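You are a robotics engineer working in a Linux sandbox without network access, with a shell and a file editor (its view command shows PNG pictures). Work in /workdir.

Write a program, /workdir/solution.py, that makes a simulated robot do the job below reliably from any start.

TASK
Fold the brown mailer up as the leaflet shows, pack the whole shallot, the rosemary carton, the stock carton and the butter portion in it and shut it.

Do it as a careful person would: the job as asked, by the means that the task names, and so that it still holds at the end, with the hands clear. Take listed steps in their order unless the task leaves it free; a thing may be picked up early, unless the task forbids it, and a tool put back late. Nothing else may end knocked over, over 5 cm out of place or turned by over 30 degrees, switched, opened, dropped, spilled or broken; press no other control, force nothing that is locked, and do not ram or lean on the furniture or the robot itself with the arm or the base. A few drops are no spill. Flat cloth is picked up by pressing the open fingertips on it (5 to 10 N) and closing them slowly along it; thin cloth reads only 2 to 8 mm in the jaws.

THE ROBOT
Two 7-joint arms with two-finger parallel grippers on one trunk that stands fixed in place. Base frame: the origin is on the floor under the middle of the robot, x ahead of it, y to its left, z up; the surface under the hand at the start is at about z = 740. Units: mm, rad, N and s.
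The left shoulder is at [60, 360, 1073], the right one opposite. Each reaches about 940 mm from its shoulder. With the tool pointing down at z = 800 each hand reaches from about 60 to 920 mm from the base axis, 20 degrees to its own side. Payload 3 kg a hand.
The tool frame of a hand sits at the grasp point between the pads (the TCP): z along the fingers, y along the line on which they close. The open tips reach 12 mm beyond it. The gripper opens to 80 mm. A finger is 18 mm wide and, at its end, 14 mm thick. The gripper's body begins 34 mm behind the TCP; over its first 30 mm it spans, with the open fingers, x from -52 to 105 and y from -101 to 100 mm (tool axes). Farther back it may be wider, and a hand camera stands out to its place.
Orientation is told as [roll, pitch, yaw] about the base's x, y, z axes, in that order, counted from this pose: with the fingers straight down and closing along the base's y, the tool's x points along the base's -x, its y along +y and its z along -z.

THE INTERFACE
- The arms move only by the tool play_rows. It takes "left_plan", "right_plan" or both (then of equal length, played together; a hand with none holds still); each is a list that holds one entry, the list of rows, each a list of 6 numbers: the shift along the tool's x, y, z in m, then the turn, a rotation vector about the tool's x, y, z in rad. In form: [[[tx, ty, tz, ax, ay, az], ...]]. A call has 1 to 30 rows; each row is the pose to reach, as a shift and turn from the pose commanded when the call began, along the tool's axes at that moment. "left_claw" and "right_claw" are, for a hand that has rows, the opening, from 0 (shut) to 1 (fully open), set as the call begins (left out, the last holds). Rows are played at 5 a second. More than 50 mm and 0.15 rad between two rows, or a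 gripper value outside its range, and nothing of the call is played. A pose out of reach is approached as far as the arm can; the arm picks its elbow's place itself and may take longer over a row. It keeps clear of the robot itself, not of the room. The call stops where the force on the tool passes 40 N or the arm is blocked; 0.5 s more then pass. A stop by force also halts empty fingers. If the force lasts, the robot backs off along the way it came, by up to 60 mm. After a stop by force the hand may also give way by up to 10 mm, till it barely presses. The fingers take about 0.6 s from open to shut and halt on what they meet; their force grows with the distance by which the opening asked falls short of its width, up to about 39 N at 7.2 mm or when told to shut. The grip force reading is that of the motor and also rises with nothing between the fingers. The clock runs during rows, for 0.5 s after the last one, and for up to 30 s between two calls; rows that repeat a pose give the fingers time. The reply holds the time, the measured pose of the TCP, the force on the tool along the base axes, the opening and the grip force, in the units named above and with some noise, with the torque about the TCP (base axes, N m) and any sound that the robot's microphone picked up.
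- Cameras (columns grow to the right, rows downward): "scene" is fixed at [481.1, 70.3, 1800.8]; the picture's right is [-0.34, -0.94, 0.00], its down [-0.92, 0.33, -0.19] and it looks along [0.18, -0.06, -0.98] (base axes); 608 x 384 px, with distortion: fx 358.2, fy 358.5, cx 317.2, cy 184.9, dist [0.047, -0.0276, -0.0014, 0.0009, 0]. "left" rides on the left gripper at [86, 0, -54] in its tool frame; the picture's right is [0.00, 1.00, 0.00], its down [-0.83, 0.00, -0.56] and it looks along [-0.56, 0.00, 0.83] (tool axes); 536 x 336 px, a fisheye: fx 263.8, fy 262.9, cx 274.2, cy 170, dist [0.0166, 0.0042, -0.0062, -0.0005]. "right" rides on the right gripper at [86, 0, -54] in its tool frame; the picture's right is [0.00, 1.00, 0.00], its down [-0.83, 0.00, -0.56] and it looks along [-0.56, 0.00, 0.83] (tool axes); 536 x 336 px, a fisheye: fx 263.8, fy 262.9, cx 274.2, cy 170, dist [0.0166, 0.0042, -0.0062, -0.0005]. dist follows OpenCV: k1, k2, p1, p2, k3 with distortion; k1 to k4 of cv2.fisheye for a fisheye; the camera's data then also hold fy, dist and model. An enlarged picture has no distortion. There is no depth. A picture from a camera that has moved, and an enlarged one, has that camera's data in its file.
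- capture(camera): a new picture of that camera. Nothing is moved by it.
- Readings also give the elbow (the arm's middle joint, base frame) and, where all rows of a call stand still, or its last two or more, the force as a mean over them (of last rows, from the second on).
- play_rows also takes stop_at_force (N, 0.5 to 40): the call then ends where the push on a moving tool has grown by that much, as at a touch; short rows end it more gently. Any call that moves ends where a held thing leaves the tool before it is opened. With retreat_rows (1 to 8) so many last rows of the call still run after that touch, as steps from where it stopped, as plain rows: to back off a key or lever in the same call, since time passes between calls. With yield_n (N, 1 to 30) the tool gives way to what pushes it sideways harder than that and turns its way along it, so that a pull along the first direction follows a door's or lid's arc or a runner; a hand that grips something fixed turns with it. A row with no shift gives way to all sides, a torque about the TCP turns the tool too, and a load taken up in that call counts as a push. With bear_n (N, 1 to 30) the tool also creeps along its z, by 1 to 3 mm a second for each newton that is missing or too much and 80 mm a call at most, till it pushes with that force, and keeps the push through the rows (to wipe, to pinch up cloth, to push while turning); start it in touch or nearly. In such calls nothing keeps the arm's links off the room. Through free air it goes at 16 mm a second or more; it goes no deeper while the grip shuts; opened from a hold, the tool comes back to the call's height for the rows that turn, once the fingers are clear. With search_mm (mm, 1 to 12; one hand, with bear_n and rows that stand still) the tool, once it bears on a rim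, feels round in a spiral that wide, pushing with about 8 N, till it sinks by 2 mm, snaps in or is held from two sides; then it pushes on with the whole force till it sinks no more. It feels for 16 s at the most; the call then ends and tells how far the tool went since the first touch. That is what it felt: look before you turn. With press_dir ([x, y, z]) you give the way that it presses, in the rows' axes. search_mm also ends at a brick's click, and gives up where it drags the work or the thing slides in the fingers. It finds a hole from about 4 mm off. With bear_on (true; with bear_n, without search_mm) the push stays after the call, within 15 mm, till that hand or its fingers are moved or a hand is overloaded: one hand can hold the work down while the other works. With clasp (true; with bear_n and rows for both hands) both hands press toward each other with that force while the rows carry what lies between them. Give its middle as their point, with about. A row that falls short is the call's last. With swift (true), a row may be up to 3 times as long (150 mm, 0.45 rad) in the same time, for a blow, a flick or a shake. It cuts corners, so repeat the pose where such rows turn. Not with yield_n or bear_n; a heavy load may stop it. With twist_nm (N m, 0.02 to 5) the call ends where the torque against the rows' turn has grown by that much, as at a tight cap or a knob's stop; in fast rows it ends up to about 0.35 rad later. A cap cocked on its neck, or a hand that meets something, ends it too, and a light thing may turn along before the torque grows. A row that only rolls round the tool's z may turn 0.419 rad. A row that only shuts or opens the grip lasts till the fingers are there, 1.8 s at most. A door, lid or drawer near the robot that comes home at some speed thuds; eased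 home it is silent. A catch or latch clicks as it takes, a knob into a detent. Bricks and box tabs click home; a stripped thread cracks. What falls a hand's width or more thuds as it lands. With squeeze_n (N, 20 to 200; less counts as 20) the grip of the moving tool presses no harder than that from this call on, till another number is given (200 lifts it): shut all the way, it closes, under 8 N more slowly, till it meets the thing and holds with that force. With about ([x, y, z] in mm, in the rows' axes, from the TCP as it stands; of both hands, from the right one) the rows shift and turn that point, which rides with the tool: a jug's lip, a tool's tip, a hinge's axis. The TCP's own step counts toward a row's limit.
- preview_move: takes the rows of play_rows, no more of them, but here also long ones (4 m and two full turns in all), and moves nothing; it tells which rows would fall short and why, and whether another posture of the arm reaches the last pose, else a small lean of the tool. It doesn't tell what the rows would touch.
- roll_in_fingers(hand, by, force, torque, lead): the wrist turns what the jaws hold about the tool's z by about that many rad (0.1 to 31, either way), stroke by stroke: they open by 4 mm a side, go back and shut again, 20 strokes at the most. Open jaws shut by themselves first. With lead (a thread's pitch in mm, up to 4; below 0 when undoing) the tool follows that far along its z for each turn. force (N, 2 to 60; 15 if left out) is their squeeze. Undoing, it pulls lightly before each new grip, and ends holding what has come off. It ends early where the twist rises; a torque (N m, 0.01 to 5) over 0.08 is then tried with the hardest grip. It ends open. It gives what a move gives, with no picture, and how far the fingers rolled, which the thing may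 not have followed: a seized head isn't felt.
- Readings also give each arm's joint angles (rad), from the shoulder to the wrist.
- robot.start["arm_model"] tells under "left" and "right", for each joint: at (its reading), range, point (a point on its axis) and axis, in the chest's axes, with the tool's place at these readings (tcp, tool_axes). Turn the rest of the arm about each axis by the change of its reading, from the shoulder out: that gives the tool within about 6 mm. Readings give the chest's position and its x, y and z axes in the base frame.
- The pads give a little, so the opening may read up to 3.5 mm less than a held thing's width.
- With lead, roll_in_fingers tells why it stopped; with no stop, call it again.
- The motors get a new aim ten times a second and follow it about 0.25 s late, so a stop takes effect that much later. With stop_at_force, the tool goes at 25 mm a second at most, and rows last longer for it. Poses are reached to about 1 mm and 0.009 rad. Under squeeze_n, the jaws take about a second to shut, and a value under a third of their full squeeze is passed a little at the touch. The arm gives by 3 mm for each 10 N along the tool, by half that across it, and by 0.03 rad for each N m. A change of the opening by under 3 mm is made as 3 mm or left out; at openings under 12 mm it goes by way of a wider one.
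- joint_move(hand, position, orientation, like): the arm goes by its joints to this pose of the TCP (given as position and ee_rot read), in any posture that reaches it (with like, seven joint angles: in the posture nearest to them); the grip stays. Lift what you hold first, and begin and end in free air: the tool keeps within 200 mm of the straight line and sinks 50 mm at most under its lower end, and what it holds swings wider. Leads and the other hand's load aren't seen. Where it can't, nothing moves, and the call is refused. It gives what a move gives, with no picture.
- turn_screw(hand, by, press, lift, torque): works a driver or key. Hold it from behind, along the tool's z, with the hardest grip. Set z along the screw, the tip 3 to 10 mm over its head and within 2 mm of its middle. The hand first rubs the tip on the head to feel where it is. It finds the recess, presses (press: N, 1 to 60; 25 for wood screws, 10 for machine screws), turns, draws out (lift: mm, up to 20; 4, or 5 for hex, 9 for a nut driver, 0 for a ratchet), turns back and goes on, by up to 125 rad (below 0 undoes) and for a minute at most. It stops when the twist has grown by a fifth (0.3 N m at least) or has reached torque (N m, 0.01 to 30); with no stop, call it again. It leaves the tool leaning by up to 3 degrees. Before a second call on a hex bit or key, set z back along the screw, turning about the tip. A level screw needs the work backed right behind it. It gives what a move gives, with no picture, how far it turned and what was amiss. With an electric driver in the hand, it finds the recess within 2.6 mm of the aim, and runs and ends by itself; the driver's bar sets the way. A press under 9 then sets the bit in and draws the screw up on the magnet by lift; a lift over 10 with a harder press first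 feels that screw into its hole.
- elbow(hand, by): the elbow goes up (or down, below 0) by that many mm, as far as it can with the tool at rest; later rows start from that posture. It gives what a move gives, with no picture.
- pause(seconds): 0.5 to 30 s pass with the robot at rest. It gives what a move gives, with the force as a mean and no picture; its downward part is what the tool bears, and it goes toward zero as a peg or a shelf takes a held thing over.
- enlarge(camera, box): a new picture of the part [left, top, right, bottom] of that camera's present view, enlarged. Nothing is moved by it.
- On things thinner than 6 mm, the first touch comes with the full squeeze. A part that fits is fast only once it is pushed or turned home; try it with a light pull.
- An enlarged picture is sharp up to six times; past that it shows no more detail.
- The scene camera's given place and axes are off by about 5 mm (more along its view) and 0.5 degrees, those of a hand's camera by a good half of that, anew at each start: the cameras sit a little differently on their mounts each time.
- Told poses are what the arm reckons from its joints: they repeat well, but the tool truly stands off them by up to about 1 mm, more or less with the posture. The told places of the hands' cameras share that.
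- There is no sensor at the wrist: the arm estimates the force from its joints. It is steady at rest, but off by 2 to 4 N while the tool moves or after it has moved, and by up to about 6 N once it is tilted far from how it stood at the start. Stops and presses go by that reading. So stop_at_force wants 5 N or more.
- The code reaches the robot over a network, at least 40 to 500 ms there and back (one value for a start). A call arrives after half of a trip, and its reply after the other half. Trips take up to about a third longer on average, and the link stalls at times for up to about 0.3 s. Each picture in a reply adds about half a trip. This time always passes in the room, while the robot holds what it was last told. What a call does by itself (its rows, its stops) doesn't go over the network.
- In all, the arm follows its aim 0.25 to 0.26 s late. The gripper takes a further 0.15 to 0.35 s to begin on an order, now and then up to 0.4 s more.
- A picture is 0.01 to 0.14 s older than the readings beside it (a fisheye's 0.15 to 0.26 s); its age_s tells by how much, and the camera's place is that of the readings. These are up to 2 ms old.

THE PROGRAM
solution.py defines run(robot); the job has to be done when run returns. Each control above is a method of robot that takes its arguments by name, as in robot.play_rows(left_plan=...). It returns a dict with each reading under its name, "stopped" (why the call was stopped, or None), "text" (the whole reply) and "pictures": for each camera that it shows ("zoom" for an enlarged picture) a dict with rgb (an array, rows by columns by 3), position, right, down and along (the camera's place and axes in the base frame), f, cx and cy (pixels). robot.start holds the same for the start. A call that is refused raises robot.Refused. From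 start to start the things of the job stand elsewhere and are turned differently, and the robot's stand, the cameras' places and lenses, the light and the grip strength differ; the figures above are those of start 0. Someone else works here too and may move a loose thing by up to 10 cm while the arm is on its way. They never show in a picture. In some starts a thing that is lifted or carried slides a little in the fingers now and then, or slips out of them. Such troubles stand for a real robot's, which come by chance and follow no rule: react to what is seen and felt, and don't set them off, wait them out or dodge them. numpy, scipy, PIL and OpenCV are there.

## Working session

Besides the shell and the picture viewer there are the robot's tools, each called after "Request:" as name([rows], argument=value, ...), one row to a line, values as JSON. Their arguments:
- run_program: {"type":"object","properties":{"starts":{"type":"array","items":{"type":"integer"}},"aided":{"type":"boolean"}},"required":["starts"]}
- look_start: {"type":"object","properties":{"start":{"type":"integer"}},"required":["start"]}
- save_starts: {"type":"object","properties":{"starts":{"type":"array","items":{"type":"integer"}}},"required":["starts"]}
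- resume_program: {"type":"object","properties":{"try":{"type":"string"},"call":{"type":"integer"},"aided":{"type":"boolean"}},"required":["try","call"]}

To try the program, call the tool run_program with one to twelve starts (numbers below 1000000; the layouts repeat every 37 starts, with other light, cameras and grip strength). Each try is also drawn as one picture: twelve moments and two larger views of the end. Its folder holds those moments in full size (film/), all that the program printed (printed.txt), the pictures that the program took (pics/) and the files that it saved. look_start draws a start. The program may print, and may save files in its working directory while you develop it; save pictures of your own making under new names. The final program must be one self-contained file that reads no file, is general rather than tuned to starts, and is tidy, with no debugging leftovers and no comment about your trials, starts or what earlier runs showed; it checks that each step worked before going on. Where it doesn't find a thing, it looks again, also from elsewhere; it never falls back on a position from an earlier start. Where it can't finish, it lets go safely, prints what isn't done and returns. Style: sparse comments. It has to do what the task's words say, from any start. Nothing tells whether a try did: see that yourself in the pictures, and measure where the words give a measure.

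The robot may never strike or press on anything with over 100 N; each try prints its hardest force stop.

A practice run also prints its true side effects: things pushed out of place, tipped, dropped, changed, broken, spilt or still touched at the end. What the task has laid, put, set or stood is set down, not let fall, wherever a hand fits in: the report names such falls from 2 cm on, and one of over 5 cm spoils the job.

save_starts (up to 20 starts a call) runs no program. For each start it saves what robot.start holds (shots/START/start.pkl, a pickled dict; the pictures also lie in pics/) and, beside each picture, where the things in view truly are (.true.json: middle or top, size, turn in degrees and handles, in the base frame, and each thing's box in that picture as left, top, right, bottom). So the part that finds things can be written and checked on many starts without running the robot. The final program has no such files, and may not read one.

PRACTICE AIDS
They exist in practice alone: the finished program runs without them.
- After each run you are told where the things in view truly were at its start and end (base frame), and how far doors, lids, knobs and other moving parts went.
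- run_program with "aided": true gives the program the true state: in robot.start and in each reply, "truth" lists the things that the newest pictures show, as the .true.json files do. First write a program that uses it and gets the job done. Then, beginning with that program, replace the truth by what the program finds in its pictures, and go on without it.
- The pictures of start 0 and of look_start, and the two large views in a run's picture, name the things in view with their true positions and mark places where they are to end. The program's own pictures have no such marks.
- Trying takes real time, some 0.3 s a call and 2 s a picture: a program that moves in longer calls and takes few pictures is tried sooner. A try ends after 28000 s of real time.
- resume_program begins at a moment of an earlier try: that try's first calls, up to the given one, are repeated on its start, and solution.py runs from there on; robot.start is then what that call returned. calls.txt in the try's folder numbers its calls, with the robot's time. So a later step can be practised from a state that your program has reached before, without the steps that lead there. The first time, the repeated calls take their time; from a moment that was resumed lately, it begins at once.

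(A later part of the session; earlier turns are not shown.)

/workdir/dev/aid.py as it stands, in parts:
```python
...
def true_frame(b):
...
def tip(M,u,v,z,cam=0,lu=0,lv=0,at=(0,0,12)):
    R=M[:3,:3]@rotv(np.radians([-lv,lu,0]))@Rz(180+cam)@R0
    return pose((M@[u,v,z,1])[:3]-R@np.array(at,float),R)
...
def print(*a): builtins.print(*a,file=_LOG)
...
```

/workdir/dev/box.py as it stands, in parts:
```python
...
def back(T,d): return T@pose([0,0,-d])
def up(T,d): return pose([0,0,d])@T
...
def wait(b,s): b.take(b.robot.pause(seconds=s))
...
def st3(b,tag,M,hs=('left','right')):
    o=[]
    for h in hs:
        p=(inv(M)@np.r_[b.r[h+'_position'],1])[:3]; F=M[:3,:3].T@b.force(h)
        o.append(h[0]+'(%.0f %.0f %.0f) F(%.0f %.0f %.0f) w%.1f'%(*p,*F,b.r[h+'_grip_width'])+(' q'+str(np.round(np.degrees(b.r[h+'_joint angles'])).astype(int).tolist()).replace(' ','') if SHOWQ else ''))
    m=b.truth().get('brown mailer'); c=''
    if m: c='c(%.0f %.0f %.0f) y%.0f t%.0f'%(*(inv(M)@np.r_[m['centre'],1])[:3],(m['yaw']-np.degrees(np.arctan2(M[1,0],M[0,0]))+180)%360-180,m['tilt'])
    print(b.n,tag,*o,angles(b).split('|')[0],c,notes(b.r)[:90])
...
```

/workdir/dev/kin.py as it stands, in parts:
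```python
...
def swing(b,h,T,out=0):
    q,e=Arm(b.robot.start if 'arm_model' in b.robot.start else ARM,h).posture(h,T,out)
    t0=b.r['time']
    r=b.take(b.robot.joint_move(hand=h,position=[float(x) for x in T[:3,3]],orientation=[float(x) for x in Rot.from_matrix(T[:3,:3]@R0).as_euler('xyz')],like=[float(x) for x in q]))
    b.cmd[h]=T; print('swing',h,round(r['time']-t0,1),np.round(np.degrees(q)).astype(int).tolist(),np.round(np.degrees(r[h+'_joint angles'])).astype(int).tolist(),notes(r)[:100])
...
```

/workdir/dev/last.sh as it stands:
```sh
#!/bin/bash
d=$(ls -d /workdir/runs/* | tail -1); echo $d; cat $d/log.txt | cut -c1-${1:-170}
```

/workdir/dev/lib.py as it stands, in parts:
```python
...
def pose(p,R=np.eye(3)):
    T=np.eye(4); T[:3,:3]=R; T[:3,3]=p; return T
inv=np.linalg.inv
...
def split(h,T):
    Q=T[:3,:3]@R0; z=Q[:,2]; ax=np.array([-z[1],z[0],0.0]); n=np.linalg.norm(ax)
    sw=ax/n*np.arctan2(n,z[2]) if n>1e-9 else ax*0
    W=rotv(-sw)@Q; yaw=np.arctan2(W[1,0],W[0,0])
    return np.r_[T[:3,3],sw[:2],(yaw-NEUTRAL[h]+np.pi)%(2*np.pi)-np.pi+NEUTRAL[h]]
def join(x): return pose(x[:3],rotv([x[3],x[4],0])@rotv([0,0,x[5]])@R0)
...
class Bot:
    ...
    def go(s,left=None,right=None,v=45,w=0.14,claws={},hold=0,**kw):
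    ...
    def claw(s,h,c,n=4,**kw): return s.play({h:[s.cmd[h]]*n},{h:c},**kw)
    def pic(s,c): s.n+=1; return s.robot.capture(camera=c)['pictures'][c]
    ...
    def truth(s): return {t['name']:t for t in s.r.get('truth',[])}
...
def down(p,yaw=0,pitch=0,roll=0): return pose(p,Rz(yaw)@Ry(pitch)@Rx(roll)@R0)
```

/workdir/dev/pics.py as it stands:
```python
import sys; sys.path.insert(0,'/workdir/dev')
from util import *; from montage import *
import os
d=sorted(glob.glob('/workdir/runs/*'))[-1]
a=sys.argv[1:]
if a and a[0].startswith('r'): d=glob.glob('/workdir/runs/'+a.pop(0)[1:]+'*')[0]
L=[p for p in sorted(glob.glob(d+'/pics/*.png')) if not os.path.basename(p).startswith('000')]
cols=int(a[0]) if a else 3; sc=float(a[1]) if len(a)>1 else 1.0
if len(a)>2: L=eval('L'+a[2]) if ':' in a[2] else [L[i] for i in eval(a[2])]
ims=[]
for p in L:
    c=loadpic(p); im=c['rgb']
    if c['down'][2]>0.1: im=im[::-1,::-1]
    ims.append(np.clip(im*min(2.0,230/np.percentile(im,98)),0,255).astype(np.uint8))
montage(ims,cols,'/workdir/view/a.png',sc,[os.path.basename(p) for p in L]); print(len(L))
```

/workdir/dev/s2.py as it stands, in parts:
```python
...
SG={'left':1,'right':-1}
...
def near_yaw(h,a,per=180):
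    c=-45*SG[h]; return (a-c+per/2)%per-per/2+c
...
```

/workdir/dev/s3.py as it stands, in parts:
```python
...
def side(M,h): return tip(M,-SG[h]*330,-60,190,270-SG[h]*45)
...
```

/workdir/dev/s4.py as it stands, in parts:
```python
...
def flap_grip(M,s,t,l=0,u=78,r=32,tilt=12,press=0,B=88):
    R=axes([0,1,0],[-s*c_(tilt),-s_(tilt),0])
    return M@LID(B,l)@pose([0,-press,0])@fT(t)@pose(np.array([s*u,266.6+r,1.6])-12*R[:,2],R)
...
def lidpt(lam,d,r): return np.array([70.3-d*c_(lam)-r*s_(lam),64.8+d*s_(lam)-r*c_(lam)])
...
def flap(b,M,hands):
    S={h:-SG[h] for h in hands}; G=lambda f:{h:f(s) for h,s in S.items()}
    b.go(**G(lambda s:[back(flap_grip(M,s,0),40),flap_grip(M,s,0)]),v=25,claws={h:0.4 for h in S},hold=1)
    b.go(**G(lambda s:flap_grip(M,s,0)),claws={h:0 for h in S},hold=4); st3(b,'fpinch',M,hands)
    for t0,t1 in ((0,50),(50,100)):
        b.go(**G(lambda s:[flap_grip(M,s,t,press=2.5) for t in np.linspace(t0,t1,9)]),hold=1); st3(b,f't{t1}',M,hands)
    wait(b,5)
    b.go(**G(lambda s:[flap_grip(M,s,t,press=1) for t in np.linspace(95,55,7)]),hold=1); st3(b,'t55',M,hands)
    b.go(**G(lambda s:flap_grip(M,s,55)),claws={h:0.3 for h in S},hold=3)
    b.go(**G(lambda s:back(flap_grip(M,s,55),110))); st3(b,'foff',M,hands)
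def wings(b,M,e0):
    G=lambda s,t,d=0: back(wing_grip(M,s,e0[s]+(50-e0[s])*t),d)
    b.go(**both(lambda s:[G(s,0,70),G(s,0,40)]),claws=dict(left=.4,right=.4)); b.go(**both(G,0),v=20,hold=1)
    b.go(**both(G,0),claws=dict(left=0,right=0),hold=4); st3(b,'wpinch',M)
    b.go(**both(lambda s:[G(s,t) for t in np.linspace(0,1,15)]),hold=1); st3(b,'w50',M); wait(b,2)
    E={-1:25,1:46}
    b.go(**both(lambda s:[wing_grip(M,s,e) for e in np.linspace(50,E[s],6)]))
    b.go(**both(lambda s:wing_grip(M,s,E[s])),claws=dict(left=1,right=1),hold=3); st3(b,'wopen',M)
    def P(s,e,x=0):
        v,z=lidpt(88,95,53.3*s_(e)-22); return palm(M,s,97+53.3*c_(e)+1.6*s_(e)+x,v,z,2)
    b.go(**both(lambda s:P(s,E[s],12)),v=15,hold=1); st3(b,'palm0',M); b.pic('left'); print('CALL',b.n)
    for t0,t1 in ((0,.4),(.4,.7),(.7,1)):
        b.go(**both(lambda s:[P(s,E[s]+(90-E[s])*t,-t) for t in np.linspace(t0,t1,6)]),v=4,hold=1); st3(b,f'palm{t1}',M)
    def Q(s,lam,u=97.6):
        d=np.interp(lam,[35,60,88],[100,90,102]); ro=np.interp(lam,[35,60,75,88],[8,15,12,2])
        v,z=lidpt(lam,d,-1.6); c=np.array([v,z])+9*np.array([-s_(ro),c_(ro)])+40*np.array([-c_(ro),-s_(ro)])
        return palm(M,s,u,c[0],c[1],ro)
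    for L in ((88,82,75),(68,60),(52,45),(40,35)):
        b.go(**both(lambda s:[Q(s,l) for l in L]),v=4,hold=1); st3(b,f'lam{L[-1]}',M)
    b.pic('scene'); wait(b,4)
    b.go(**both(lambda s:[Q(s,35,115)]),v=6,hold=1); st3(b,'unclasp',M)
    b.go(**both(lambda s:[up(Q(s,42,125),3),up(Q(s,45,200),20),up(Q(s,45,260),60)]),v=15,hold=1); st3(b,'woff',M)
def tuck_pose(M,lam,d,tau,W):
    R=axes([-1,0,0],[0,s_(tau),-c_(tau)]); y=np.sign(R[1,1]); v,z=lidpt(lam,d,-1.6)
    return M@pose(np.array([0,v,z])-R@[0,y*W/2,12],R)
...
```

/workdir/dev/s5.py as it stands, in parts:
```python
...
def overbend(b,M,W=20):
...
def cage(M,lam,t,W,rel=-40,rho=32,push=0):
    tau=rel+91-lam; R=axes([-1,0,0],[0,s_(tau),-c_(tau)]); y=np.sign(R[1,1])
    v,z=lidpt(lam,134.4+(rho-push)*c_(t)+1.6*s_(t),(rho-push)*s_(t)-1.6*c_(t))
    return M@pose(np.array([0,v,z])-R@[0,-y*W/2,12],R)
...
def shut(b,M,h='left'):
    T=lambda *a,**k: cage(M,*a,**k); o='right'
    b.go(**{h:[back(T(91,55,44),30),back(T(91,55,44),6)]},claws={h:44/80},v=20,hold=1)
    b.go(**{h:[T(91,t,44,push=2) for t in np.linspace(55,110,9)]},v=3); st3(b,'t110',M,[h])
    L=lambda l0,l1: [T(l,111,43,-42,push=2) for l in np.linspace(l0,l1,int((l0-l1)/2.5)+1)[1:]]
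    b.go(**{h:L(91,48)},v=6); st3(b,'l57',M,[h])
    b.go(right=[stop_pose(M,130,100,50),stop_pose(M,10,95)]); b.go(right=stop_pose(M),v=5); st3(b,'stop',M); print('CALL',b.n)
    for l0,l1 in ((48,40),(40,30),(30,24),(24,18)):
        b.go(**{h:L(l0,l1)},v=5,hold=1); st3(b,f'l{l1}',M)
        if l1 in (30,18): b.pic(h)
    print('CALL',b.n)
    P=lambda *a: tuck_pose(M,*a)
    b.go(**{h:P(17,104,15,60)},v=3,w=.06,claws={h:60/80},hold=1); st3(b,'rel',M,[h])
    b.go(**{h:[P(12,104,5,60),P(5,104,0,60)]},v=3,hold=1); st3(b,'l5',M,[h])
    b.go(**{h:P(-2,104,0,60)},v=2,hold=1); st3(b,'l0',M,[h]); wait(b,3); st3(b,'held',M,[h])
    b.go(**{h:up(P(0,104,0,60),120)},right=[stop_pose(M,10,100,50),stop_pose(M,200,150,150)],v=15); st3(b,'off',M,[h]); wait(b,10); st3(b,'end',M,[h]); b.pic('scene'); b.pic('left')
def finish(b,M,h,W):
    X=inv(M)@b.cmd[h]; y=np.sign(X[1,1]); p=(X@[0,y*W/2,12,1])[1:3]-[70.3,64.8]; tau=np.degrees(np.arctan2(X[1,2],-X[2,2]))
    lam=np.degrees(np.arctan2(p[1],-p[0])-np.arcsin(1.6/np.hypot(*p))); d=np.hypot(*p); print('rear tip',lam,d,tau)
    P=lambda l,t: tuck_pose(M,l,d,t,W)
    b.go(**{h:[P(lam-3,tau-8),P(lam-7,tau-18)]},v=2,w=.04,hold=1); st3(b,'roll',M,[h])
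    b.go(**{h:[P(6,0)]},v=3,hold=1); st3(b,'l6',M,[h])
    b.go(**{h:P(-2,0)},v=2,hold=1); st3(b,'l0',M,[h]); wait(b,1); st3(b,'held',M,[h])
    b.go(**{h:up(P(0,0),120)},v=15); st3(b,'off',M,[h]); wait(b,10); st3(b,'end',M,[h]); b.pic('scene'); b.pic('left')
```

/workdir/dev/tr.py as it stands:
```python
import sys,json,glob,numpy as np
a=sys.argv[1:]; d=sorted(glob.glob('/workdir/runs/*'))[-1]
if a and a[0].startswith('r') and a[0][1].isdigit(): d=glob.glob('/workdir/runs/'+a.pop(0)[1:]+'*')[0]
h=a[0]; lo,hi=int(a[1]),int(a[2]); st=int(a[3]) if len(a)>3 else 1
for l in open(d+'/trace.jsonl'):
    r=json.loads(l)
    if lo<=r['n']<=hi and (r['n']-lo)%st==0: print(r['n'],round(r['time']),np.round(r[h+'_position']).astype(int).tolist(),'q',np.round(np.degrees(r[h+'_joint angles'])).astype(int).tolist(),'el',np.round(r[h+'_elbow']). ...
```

View /workdir/view/m0.png

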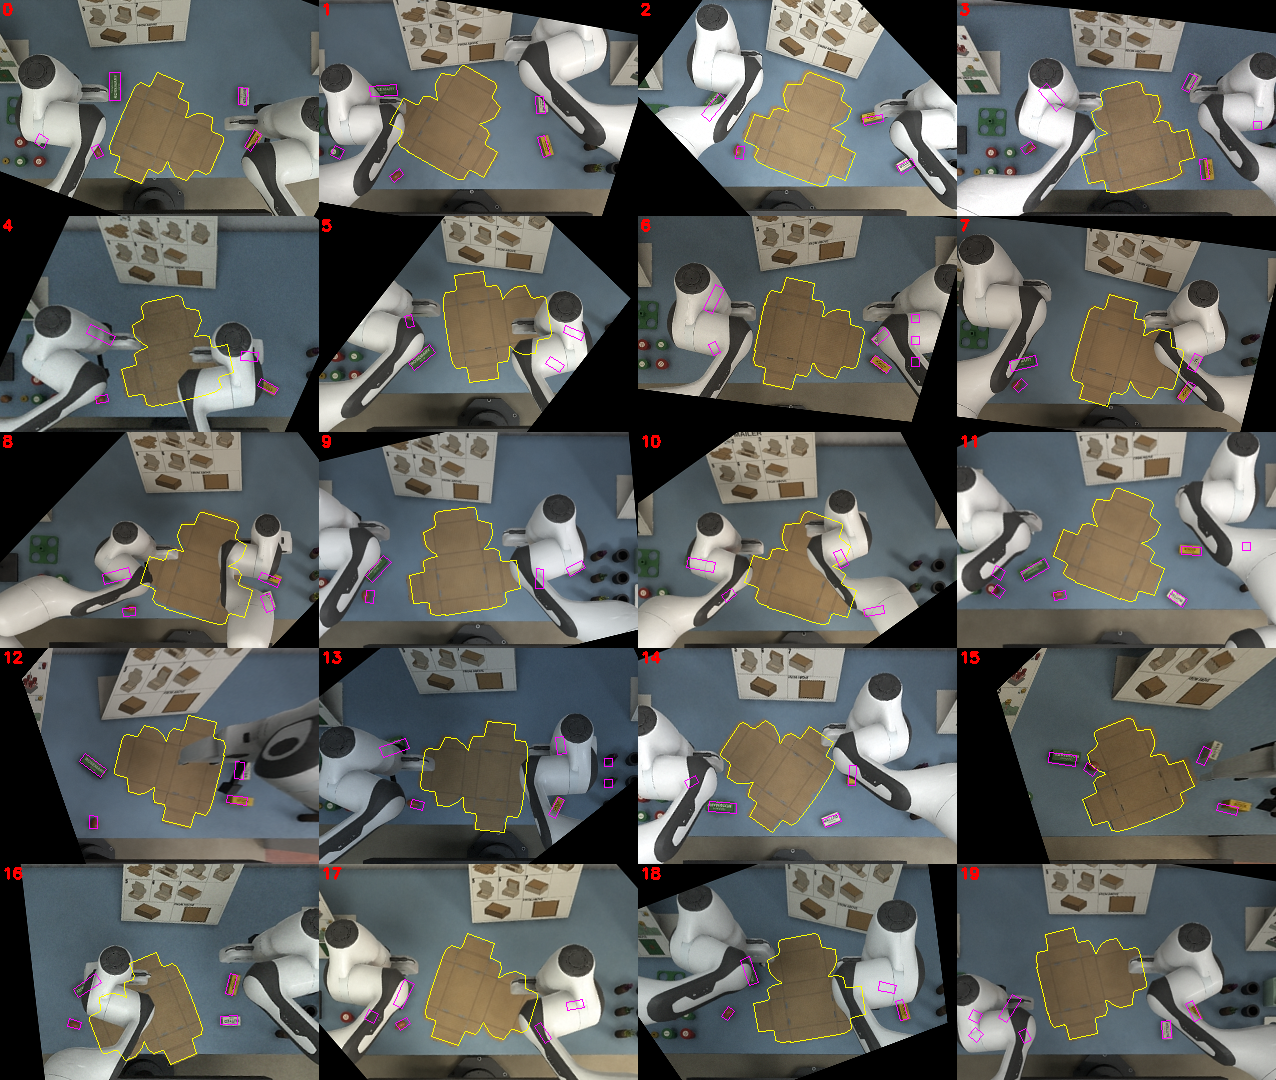

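View /workdir/view/m1.png

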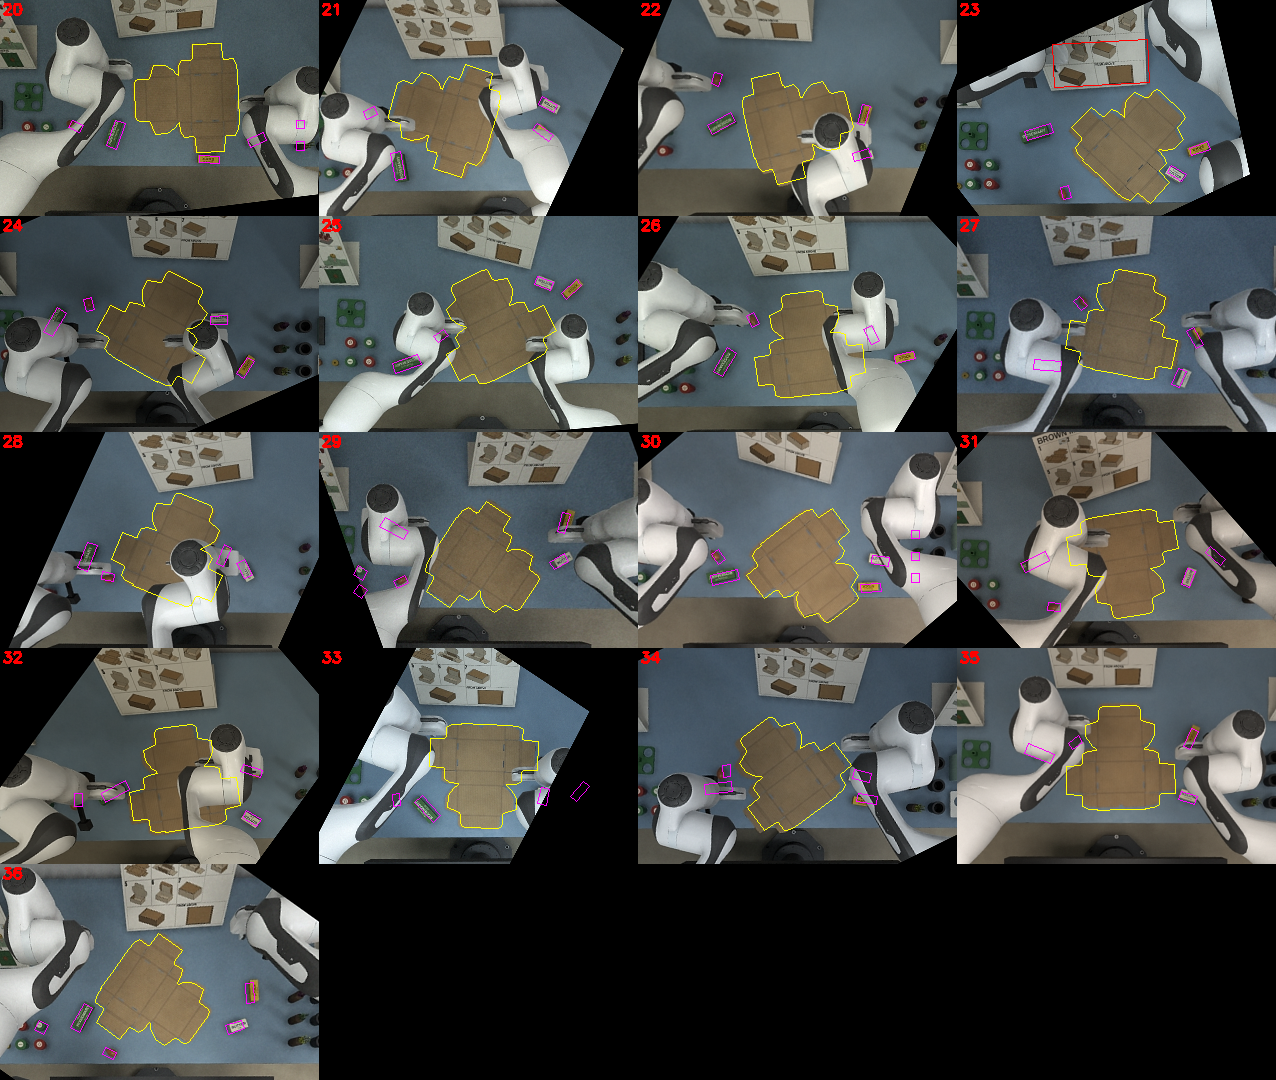

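```bash
cd /workdir
cat > dev/s6.py <<'E'
def pack(b,M,h,name,u,v,off,yaw=0,tz=12,slide=0):
    t=b.truth().get(name) or b.items[name]; c=np.array(t['centre']); a=near_yaw(h,t['yaw']); w=t['size'][1]
    if abs(a)>90: a-=180*np.sign(a)
    G=lambda z: down([c[0],c[1],752+z],a)@pose([off,0,0])
    b.go(**{h:[G(130),G(tz)]},claws={h:(w+22)/80},hold=1); b.claw(h,0,5,squeeze_n=20); w=b.r[h+'_grip_width']
    P=lambda z,dv=0: tip(M,u,v+dv-off,z,270+yaw)
    b.go(**{h:[G(105),pose(M[:3,1]*-8)@P(105),P(105,-4 if slide else 0),P(32,-4 if slide else 0)]},hold=1); st3(b,name,M,[h])
    b.go(**{h:P(21,-4 if slide else 0)},v=4,stop_at_force=8); st3(b,'down',M,[h])
    if slide: b.go(**{h:pose(M[:3,1]*(slide+4))@b.cmd[h]},v=4,hold=1)
    b.claw(h,(w+7)/80,3,squeeze_n=200); b.go(**{h:up(b.cmd[h],110)}); b.pic(h)
    for n in b.items:
        if n in b.truth(): o=b.truth()[n]; print('   ',n,np.round((inv(true_frame(b))@np.r_[o['centre'],1])[:3]),round(o['yaw']-b.truth()['brown mailer']['yaw']),o['tilt'])
def wall_press(M,z=0): return up(tip(M,110,0,66,0,20),z)
def shut2(b,M,h='left',U=-15):
    T=lambda *a,**k: pose(M[:3,0]*U)@cage(M,*a,**k)
    b.go(right=[wall_press(M,30),wall_press(M,4)],claws=dict(right=1)); b.go(right=wall_press(M,-7),v=3,hold=1); st3(b,'press',M,['right'])
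    b.go(**{h:[back(T(91,55,44),30),back(T(91,55,44),6)]},claws={h:44/80},v=20,hold=1)
    b.go(**{h:[T(91,t,44,push=2) for t in np.linspace(55,110,9)]},v=3); st3(b,'t110',M,[h])
    L=lambda l0,l1: [T(l,111,43,-42,push=2) for l in np.linspace(l0,l1,int((l0-l1)/2.5)+1)[1:]]
    for l0,l1 in ((91,48),(48,28),(28,18)):
        b.go(**{h:L(l0,l1)},v=6,hold=1); st3(b,f'l{l1}',M)
    b.pic(h); print('CALL',b.n)
    finish(b,M@pose([U,0,0]),h,44)
    b.go(right=[wall_press(M,20),wall_press(M@pose([150,0,0]),150)],left=side(M,'left')); b.pic('scene'); b.pic('left'); b.pic('right')
E
sed -i "s/P(-2,0)/P(-0.7,0)/; s/wait(b,1); st3(b,'held',M,\[h\])$//; s/; wait(b,10); st3(b,'end',M,\[h\]); b.pic('scene'); b.pic('left')$//" dev/s5.py
python3 - <<'E'
s=open('/workdir/dev/s4.py').read()
i=s.index("    def Q(s,lam,u=97.6)"); j=s.index("def tuck_pose")
s=s[:i]+s[j:]
s=s.replace("lidpt(88,95,","lidpt(91,95,").replace("    wait(b,5)\n    b.go(**G(lambda s:[flap_grip(M,s,t,press=1)","    wait(b,3)\n    b.go(**G(lambda s:[flap_grip(M,s,t,press=1)").replace("((0,.4),(.4,.7),(.7,1))","((0,1),)").replace("np.linspace(t0,t1,6)]),v=4","np.linspace(t0,t1,12)]),v=7").replace("B=88","B=89.5")
open('/workdir/dev/s4.py','w').write(s)
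E
tail -12 dev/s5.py
cat > dev/m.py <<'E'
def main(b):
    M=true_frame(b)
    b.items={'whole shallot':dict(centre=[690,369,755],yaw=180,size=[54,34,31]),'rosemary carton':dict(centre=[541,389,751],yaw=0,size=[120,45,22]),'stock carton':dict(centre=[588,-419,751],yaw=68,size=[88,34,22]),'butter portion':dict(centre=[439,-410,751],yaw=0,size=[75,38,22])}
    swing(b,'left',down([500,380,960]),30); swing(b,'right',down([440,-380,960]),30); print('CALL',b.n)
    pack(b,M,'right','butter portion',12,27,19,slide=4); b.go(right=down([500,-400,900]))
    M=true_frame(b); pack(b,M,'left','rosemary carton',-47,4,0,slide=5); b.go(left=down([600,380,900]))
    M=true_frame(b); pack(b,M,'right','stock carton',54,-11,10); b.go(right=down([500,-400,900]))
    M=true_frame(b); pack(b,M,'left','whole shallot',6,-31,0,33,10.5); b.go(left=down([500,380,900])); b.pic('scene'); print('CALL',b.n)
    M=true_frame(b)
    swing(b,'left',up(back(flap_grip(M,-1,0),150),40),15); swing(b,'right',up(back(flap_grip(M,1,0),150),40),15); print('CALL',b.n)
    flap(b,M,['left']); print('CALL',b.n)
    M=true_frame(b); wings(b,M,{-1:0,1:45}); print('CALL',b.n)
    M=true_frame(b); overbend(b,M); print('CALL',b.n)
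    M=true_frame(b); b.go(left=up(b.cmd['left'],150),right=up(back(b.cmd['right'],50),100))
    swing(b,'right',wall_press(M@pose([130,0,0]),150),60); b.go(right=wall_press(M@pose([60,0,0]),60))
    swing(b,'left',up(cage(M@pose([-40,0,0]),91,55,44,-10),60),40); print('CALL',b.n); shut2(b,M)
E
dev/mk.sh dev/aid.py dev/box.py dev/clr.py dev/kin.py dev/s2.py dev/s3.py dev/s4.py dev/s5.py dev/s6.py dev/m.py
```

```text
    b.go(**{h:P(17,104,15,60)},v=3,w=.06,claws={h:60/80},hold=1); st3(b,'rel',M,[h])
    b.go(**{h:[P(12,104,5,60),P(5,104,0,60)]},v=3,hold=1); st3(b,'l5',M,[h])
    b.go(**{h:P(-2,104,0,60)},v=2,hold=1); st3(b,'l0',M,[h]); wait(b,3); st3(b,'held',M,[h])
    b.go(**{h:up(P(0,104,0,60),120)},right=[stop_pose(M,10,100,50),stop_pose(M,200,150,150)],v=15); st3(b,'off',M,[h])
def finish(b,M,h,W):
    X=inv(M)@b.cmd[h]; y=np.sign(X[1,1]); p=(X@[0,y*W/2,12,1])[1:3]-[70.3,64.8]; tau=np.degrees(np.arctan2(X[1,2],-X[2,2]))
    lam=np.degrees(np.arctan2(p[1],-p[0])-np.arcsin(1.6/np.hypot(*p))); d=np.hypot(*p); print('rear tip',lam,d,tau)
    P=lambda l,t: tuck_pose(M,l,d,t,W)
    b.go(**{h:[P(lam-3,tau-8),P(lam-7,tau-18)]},v=2,w=.04,hold=1); st3(b,'roll',M,[h])
    b.go(**{h:[P(6,0)]},v=3,hold=1); st3(b,'l6',M,[h])
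    b.go(**{h:P(-0.7,0)},v=2,hold=1); st3(b,'l0',M,[h]); 
    b.go(**{h:up(P(0,0),120)},v=15); st3(b,'off',M,[h])
```

Request:
resume_program(try="059_start5", call=215, aided=true)

```text
start 5: the program ran to its end; ended at 669 s after 26 calls; force stops 1, the hardest at 40 N; side effects: kit box right dust is still touched; kit box right roll is still touched; kit stock is still touched; picture: runs/068_start5/film.png
truly, at the start (base frame, mm): brown mailer middle [613.0, 9.0, 742.0], turned -172.0 degrees; whole shallot middle [640.0, 304.0, 755.0], turned -166.0 degrees; brown mailer inside top [614.0, 5.0, 743.0], turned -172.0 degrees; rosemary carton middle [480.0, 249.0, 751.0], turned -50.0 degrees; stock carton middle [588.0, -419.0, 751.0], turned 68.0 degrees; butter portion middle [448.0, -336.0, 751.0], turned 58.0 degrees; brown mailer right lid wing middle [523.0, -208.0, 742.0], turned to 0.0 degrees (shut 90.0, open 0.0); brown mailer front wall middle [599.0, 108.0, 742.0], turned to -0.0 degrees (shut 90.0, open 0.0); brown mailer lid middle [642.0, -189.0, 742.0], turned to -0.0 degrees (shut 90.0, open 0.0); brown mailer tuck flap middle [655.0, -283.0, 742.0], turned to 0.0 degrees (shut 90.0, open 0.0); brown mailer left front ear middle [734.0, 126.0, 742.0], turned to -0.0 degrees (shut 90.0, open 0.0); brown mailer right back ear middle [493.0, -109.0, 742.0], turned to -0.0 degrees (shut 90.0, open 0.0); brown mailer right front ear middle [465.0, 88.0, 742.0], turned to -0.0 degrees (shut 90.0, open 0.0); brown mailer back wall middle [628.0, -91.0, 742.0], turned to 0.0 degrees (shut 90.0, open 0.0); brown mailer left outer wall middle [752.0, 29.0, 742.0], turned to 0.0 degrees (shut 90.0, open 0.0); brown mailer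 right outer wall middle [475.0, -11.0, 742.0], turned to 0.0 degrees (shut 90.0, open 0.0)
truly, at the end (base frame, mm): brown mailer middle [494.0, 83.0, 741.0], turned -93.0 degrees; whole shallot middle [690.0, 369.0, 755.0], turned 180.0 degrees; brown mailer inside top [498.0, 83.0, 743.0], turned -93.0 degrees; rosemary carton middle [504.0, 135.0, 754.0], turned -1.0 degrees; stock carton middle [489.0, -55.0, 805.0], turned -2.0 degrees; butter portion middle [523.0, 69.0, 754.0], turned -3.0 degrees; brown mailer right wall top middle [489.0, -22.0, 805.0], turned to 86.9 degrees (shut 90.0, open 0.0); brown mailer right outer wall middle [489.0, -25.0, 773.0], turned to 89.5 degrees (shut 90.0, open 0.0); brown mailer right inner wall middle [489.0, -18.0, 774.0], turned to 92.4 degrees (shut 90.0, open 0.0); brown mailer right front ear middle [451.0, -20.0, 772.0], turned to 89.6 degrees (shut 90.0, open 0.0); brown mailer right back ear middle [527.0, -24.0, 772.0], turned to 89.6 degrees (shut 90.0, open 0.0); brown mailer right lid wing middle [538.0, -27.0, 874.0], turned to 63.5 degrees (shut 90.0, open 0.0); brown mailer front wall middle [426.0, 87.0, 773.0], turned to 90.1 degrees (shut 90.0, open 0.0); brown mailer back wall middle [564.0, 80.0, 773.0], turned to 89.4 degrees (shut 90.0, open 0.0); brown mailer lid middle [565.0, 80.0, 872.0], turned to -0.2 degrees (shut 90.0, open 0.0); brown mailer left lid wing middle [571.0, 200.0, 874.0], turned to 0.6 degrees (shut 90.0, open 0.0)
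truly, parts that move: brown mailer right lid wing turns from 90 (shut) to 0 (open) degrees: 0 at the start, 0 to 63.5 on the way, 63.5 at the end; brown mailer front wall turns from 90 (shut) to 0 (open) degrees: -0 at the start, -0 to 90.2 on the way, 90.1 at the end; brown mailer lid turns from 90 (shut) to 0 (open) degrees: -0 at the start, -0.4 to -0 on the way, -0.2 at the end; brown mailer tuck flap turns from 90 (shut) to 0 (open) degrees: 0 at the start, 0 to 0 on the way, -0 at the end; brown mailer left front ear turns from 90 (shut) to 0 (open) degrees: -0 at the start, -0 to 90 on the way, 89.6 at the end; brown mailer right back ear turns from 90 (shut) to 0 (open) degrees: -0 at the start, -0 to 89.6 on the way, 89.6 at the end; brown mailer right front ear turns from 90 (shut) to 0 (open) degrees: -0 at the start, -0 to 89.6 on the way, 89.6 at the end; brown mailer back wall turns from 90 (shut) to 0 (open) degrees: 0 at the start, 0 to 89.4 on the way, 89.4 at the end
```

```bash
cd /workdir; dev/last.sh 200
```

```text
/workdir/runs/068_start5
swing left 3.6 [-108, 31, 105, 144, -39, 52, 26] [-107, 32, 104, 144, -40, 52, 27] 
swing right 3.6 [-126, 35, 120, 155, -40, 52, 26] [-124, 37, 118, 155, -42, 53, 28] 
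CALL 2
5 butter portion r(12 4 44) F(-1 0 -1) w37.5 F=90 B=89 RBe=90 LO=90 RO=90 LT=88 RT=87 LI=91 RI=92  c(-0 1 1) y1 t0 
6 down r(12 4 33) F(0 1 -0) w37.5 F=90 B=89 RBe=90 LO=90 RO=90 LT=88 RT=87 LI=91 RI=92  c(-0 1 1) y1 t0 
    whole shallot [-370.  192.   15.] 269 0
    rosemary carton [-391.   43.   11.] 89 0
    stock carton [417.  84.  11.] 157 0
    butter portion [13. 30. 14.] 90 0
14 rosemary carton l(-47 -0 43) F(2 -1 1) w43.5 F=90 B=89 LFe=90 LO=90 LT=90 RT=87 LI=90 RI=92 LW=1  c(8 -0 1) y-2 t0 
15 down l(-47 -0 33) F(2 0 0) w43.5 F=90 B=89 LFe=90 LO=90 LT=90 RT=87 LI=90 RI=92 LW=1  c(6 -1 1) y-3 t0 
    whole shallot [-378.  178.   15.] 272 0
    rosemary carton [-50.   6.  14.] 93 0
    stock carton [413. 101.  11.] 160 0
    butter portion [14. 30. 14.] 90 0
ABORT 23 stops so far: 1, the hardest at 40 N / stopped in row 16 (right hand): the force on the tool passed its limit at 40 N (the readings are from after the stop); the commanded pose is now the mea
```

```bash
cd /workdir; python3 - <<'E'
s=open('/workdir/dev/s6.py').read()
s=s.replace("[G(105),pose(M[:3,1]*-8)@P(105),P(105,-4 if slide else 0)","[G(105),tip(M,-SG[h]*300,-65,105,270),tip(M,u,-65,105,270+yaw),P(105,-4 if slide else 0)")
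s=s.replace("b.go(**{h:up(b.cmd[h],110)}); b.pic(h)","b.go(**{h:up(b.cmd[h],90)}); b.pic(h); b.go(**{h:[tip(M,u,-65,110,270),tip(M,-SG[h]*300,-65,130,270)]})")
open('/workdir/dev/s6.py','w').write(s)
s=open('/workdir/dev/m.py').read().split('\n')
s=[l for l in s if "swing(b,'left',down" not in l and "pack(b,M,'right','butter" not in l and "pack(b,M,'left','rosem" not in l]
open('/workdir/dev/m.py','w').write('\n'.join(s))
E
dev/mk.sh dev/aid.py dev/box.py dev/clr.py dev/kin.py dev/s2.py dev/s3.py dev/s4.py dev/s5.py dev/s6.py dev/m.py; tail -12 runs/068_start5/calls.txt
```

```text
230 649.5 s play_rows
231 651.2 s play_rows
232 653.1 s play_rows
233 654.6 s play_rows
234 655.0 s capture
235 657.6 s play_rows
236 661.1 s play_rows
237 663.4 s play_rows
238 667.4 s play_rows
239 667.7 s capture
240 668.2 s capture
241 668.7 s capture
```

Request:
resume_program(try="068_start5", call=234, aided=true)

```text
start 5: the program ran to its end; ended at 668 s after 6 calls; force stops 0; side effects: kit box lid is still touched; kit box flap is still touched; kit stock is still touched; picture: runs/069_start5/film.png
truly, at the start (base frame, mm): brown mailer middle [613.0, 9.0, 742.0], turned -172.0 degrees; whole shallot middle [640.0, 304.0, 755.0], turned -166.0 degrees; brown mailer inside top [614.0, 5.0, 743.0], turned -172.0 degrees; rosemary carton middle [480.0, 249.0, 751.0], turned -50.0 degrees; stock carton middle [588.0, -419.0, 751.0], turned 68.0 degrees; butter portion middle [448.0, -336.0, 751.0], turned 58.0 degrees; brown mailer right lid wing middle [523.0, -208.0, 742.0], turned to 0.0 degrees (shut 90.0, open 0.0); brown mailer front wall middle [599.0, 108.0, 742.0], turned to -0.0 degrees (shut 90.0, open 0.0); brown mailer lid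 middle [642.0, -189.0, 742.0], turned to -0.0 degrees (shut 90.0, open 0.0); brown mailer tuck flap middle [655.0, -283.0, 742.0], turned to 0.0 degrees (shut 90.0, open 0.0); brown mailer left front ear middle [734.0, 126.0, 742.0], turned to -0.0 degrees (shut 90.0, open 0.0); brown mailer right back ear middle [493.0, -109.0, 742.0], turned to -0.0 degrees (shut 90.0, open 0.0); brown mailer right front ear middle [465.0, 88.0, 742.0], turned to -0.0 degrees (shut 90.0, open 0.0); brown mailer back wall middle [628.0, -91.0, 742.0], turned to 0.0 degrees (shut 90.0, open 0.0); brown mailer left outer wall middle [752.0, 29.0, 742.0], turned to 0.0 degrees (shut 90.0, open 0.0); brown mailer right outer wall middle [475.0, -11.0, 742.0], turned to 0.0 degrees (shut 90.0, open 0.0)
truly, at the end (base frame, mm): brown mailer middle [501.0, -3.0, 742.0], turned -92.0 degrees; whole shallot middle [690.0, 369.0, 755.0], turned 180.0 degrees; brown mailer inside top [505.0, -3.0, 743.0], turned -92.0 degrees; rosemary carton middle [509.0, 47.0, 754.0], turned 1.0 degrees; stock carton middle [480.0, -56.0, 843.0], turned 0.0 degrees; butter portion middle [530.0, -18.0, 754.0], turned -2.0 degrees; brown mailer right wall top middle [497.0, -108.0, 805.0], turned to 87.1 degrees (shut 90.0, open 0.0); brown mailer lid middle [573.0, -5.0, 872.0], turned to -1.5 degrees (shut 90.0, open 0.0); brown mailer left lid wing middle [577.0, 115.0, 874.0], turned to 0.6 degrees (shut 90.0, open 0.0); brown mailer left wall top middle [504.0, 102.0, 805.0], turned to 89.8 degrees (shut 90.0, open 0.0); brown mailer right front ear middle [460.0, -107.0, 772.0], turned to 89.6 degrees (shut 90.0, open 0.0); brown mailer right inner wall middle [497.0, -105.0, 774.0], turned to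 92.2 degrees (shut 90.0, open 0.0); brown mailer right outer wall middle [497.0, -112.0, 773.0], turned to 89.6 degrees (shut 90.0, open 0.0); brown mailer front wall middle [432.0, -1.0, 773.0], turned to 90.1 degrees (shut 90.0, open 0.0); brown mailer right lid wing middle [553.0, -119.0, 874.0], turned to 45.1 degrees (shut 90.0, open 0.0); brown mailer tuck flap middle [577.0, -6.0, 967.0], turned to -0.0 degrees (shut 90.0, open 0.0)
truly, parts that move: brown mailer right lid wing turns from 90 (shut) to 0 (open) degrees: 0 at the start, 0 to 45.1 on the way, 45.1 at the end; brown mailer front wall turns from 90 (shut) to 0 (open) degrees: -0 at the start, -0 to 90.1 on the way, 90.1 at the end; brown mailer lid turns from 90 (shut) to 0 (open) degrees: -0 at the start, -1.5 to -0 on the way, -1.5 at the end; brown mailer tuck flap turns from 90 (shut) to 0 (open) degrees: 0 at the start, 0 to 0 on the way, -0 at the end; brown mailer left front ear turns from 90 (shut) to 0 (open) degrees: -0 at the start, -0 to -0 on the way, -0 at the end; brown mailer right back ear turns from 90 (shut) to 0 (open) degrees: -0 at the start, -0 to -0 on the way, -0 at the end; brown mailer right front ear turns from 90 (shut) to 0 (open) degrees: -0 at the start, -0 to 89.6 on the way, 89.6 at the end; brown mailer back wall turns from 90 (shut) to 0 (open) degrees: 0 at the start, 0 to 89.4 on the way, 89.4 at the end
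```

```bash
cd /workdir; dev/last.sh 200
```

```text
/workdir/runs/069_start5
GAP 0
SHORT right 72 0.07 right hand out of reach, approached as far as the arm can: row 20 (row 20: the arm would meet the other arm; short by 36.0 mm and 0.0 rad)
ABORT 3 right hand out of reach, approached as far as the arm can: row 20 (row 20: the arm would meet the other arm; short by 36.0 mm and 0.0 rad)
```

```bash
cd /workdir; python3 dev/tr.py r068 left 0 30 | cut -c1-150 | tail -18; python3 dev/pics.py r069 3 1
```

```text
4 626 [500, 380, 960] q [-107, 32, 104, 144, -40, 52, 27] el [92, 527, 1352] F [0, -1, -1] 
5 630 [500, 380, 960] q [-107, 32, 104, 144, -40, 52, 27] el [92, 527, 1352] F [0, -1, -2] 
6 632 [500, 380, 960] q [-107, 32, 104, 144, -40, 52, 27] el [92, 527, 1352] F [1, -1, -2] 
7 633 [500, 380, 960] q [-107, 32, 104, 144, -40, 52, 27] el [92, 527, 1352] F [1, -1, -2] 
8 635 [500, 380, 960] q [-107, 32, 104, 144, -40, 52, 27] el [92, 527, 1352] F [1, -1, -2] 
9 636 [500, 380, 960] q [-107, 32, 104, 144, -40, 52, 27] el [92, 527, 1352] F [1, -1, -2] 
11 640 [500, 380, 960] q [-107, 32, 104, 144, -40, 52, 27] el [92, 527, 1352] F [0, -1, -2] 
12 642 [541, 389, 764] q [-59, 42, 48, 133, -64, 33, 40] el [241, 544, 1273] F [1, -1, -1] 
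13 644 [540, 389, 764] q [-59, 42, 48, 133, -64, 33, 40] el [241, 544, 1273] F [1, -1, -1] 
14 648 [500, 45, 783] q [-17, 45, 50, 123, -58, 39, 75] el [328, 376, 1259] F [-1, -2, 1] 
15 650 [500, 45, 773] q [-16, 46, 48, 123, -59, 39, 75] el [332, 373, 1253] F [0, -2, 0] 
16 651 [509, 45, 773] q [-16, 47, 48, 121, -59, 39, 74] el [334, 373, 1250] F [0, -2, 0] 
17 653 [509, 45, 773] q [-16, 47, 48, 121, -59, 39, 74] el [334, 373, 1250] F [-1, -2, 1] 
18 655 [509, 45, 883] q [-27, 35, 63, 125, -45, 47, 66] el [283, 391, 1310] F [0, -1, -2] 
20 658 [600, 380, 900] q [-69, 34, 68, 126, -43, 48, 27] el [205, 521, 1317] F [-1, -2, -1] 
21 661 [600, 380, 900] q [-68, 34, 67, 126, -43, 48, 27] el [206, 520, 1317] F [-2, -2, -2] 
22 663 [600, 380, 900] q [-68, 34, 67, 126, -43, 48, 27] el [206, 520, 1317] F [-1, -2, -2] 
23 667 [600, 380, 900] q [-68, 34, 67, 126, -43, 48, 27] el [206, 520, 1317] F [0, -1, -1] stops so far: 1, the hardest at 40 N / stopped in row 16 (r
4
```

View /workdir/view/a.png

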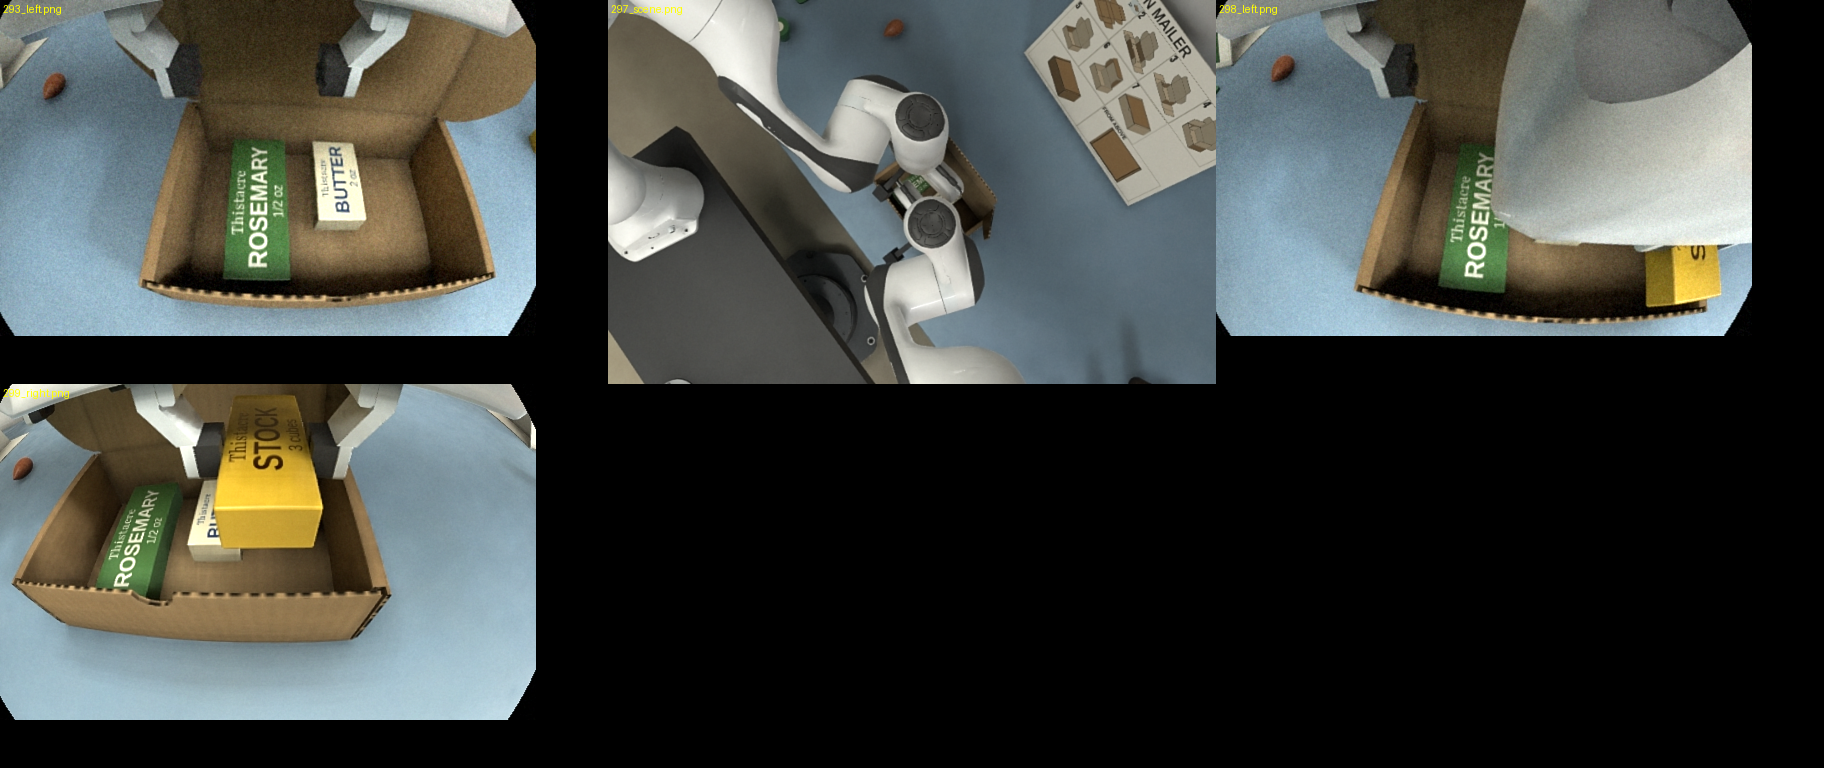

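Request:
resume_program(try="068_start5", call=235, aided=true)

```text
start 5: the program ran to its end; ended at 807 s after 63 calls; force stops 1, the hardest at 44 N; side effects: kit box lid is still touched; kit box flap is still touched; kit box right dust is still touched; kit box right roll is still touched; picture: runs/070_start5/film.png
truly, at the start (base frame, mm): brown mailer middle [613.0, 9.0, 742.0], turned -172.0 degrees; whole shallot middle [640.0, 304.0, 755.0], turned -166.0 degrees; brown mailer inside top [614.0, 5.0, 743.0], turned -172.0 degrees; rosemary carton middle [480.0, 249.0, 751.0], turned -50.0 degrees; stock carton middle [588.0, -419.0, 751.0], turned 68.0 degrees; butter portion middle [448.0, -336.0, 751.0], turned 58.0 degrees; brown mailer right lid wing middle [523.0, -208.0, 742.0], turned to 0.0 degrees (shut 90.0, open 0.0); brown mailer front wall middle [599.0, 108.0, 742.0], turned to -0.0 degrees (shut 90.0, open 0.0); brown mailer lid middle [642.0, -189.0, 742.0], turned to -0.0 degrees (shut 90.0, open 0.0); brown mailer tuck flap middle [655.0, -283.0, 742.0], turned to 0.0 degrees (shut 90.0, open 0.0); brown mailer left front ear middle [734.0, 126.0, 742.0], turned to -0.0 degrees (shut 90.0, open 0.0); brown mailer right back ear middle [493.0, -109.0, 742.0], turned to -0.0 degrees (shut 90.0, open 0.0); brown mailer right front ear middle [465.0, 88.0, 742.0], turned to -0.0 degrees (shut 90.0, open 0.0); brown mailer back wall middle [628.0, -91.0, 742.0], turned to 0.0 degrees (shut 90.0, open 0.0); brown mailer left outer wall middle [752.0, 29.0, 742.0], turned to 0.0 degrees (shut 90.0, open 0.0); brown mailer right outer wall middle [475.0, -11.0, 742.0], turned to 0.0 degrees (shut 90.0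, open 0.0)
truly, at the end (base frame, mm): brown mailer middle [493.0, 0.0, 741.0], turned -88.0 degrees; whole shallot middle [459.0, -7.0, 758.0], turned -145.0 degrees; rosemary carton middle [497.0, 53.0, 754.0], turned 2.0 degrees; stock carton middle [485.0, -58.0, 754.0], turned 3.0 degrees; brown mailer tuck flap middle [481.0, -1.0, 896.0], turned to 123.0 degrees (shut 90.0, open 0.0); brown mailer right wall top middle [497.0, -105.0, 805.0], turned to 86.7 degrees (shut 90.0, open 0.0); brown mailer right outer wall middle [497.0, -109.0, 773.0], turned to 89.6 degrees (shut 90.0, open 0.0); brown mailer right inner wall middle [497.0, -102.0, 774.0], turned to 92.7 degrees (shut 90.0, open 0.0); brown mailer lid middle [527.0, 1.0, 863.0], turned to 28.7 degrees (shut 90.0, open 0.0); brown mailer right lid wing middle [516.0, -79.0, 857.0], turned to 138.9 degrees (shut 90.0, open 0.0); brown mailer left lid wing middle [503.0, 96.0, 853.0], turned to 94.0 degrees (shut 90.0, open 0.0); brown mailer left wall top middle [490.0, 105.0, 805.0], turned to 88.9 degrees (shut 90.0, open 0.0); brown mailer front wall middle [424.0, -2.0, 773.0], turned to 90.0 degrees (shut 90.0, open 0.0); brown mailer back wall middle [562.0, 2.0, 773.0], turned to 91.2 degrees (shut 90.0, open 0.0); brown mailer left inner wall middle [490.0, 101.0, 774.0], turned to 90.5 degrees (shut 90.0, open 0.0); brown mailer left outer wall middle [490.0, 108.0, 773.0], turned to 89.6 degrees (shut 90.0, open 0.0)
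truly, parts that move: brown mailer right lid wing turns from 90 (shut) to 0 (open) degrees: 0 at the start, 0 to 158.9 on the way, 138.9 at the end; brown mailer front wall turns from 90 (shut) to 0 (open) degrees: -0 at the start, -0 to 90.1 on the way, 90 at the end; brown mailer lid turns from 90 (shut) to 0 (open) degrees: -0 at the start, -1.6 to 28.7 on the way, 28.7 at the end; brown mailer tuck flap turns from 90 (shut) to 0 (open) degrees: 0 at the start, 0 to 123 on the way, 123 at the end; brown mailer left front ear turns from 90 (shut) to 0 (open) degrees: -0 at the start, -0 to -0 on the way, -0 at the end; brown mailer right back ear turns from 90 (shut) to 0 (open) degrees: -0 at the start, -0 to -0 on the way, -0 at the end; brown mailer right front ear turns from 90 (shut) to 0 (open) degrees: -0 at the start, -0 to 89.6 on the way, 89.6 at the end; brown mailer back wall turns from 90 (shut) to 0 (open) degrees: 0 at the start, 0 to 91.2 on the way, 91.2 at the end
```

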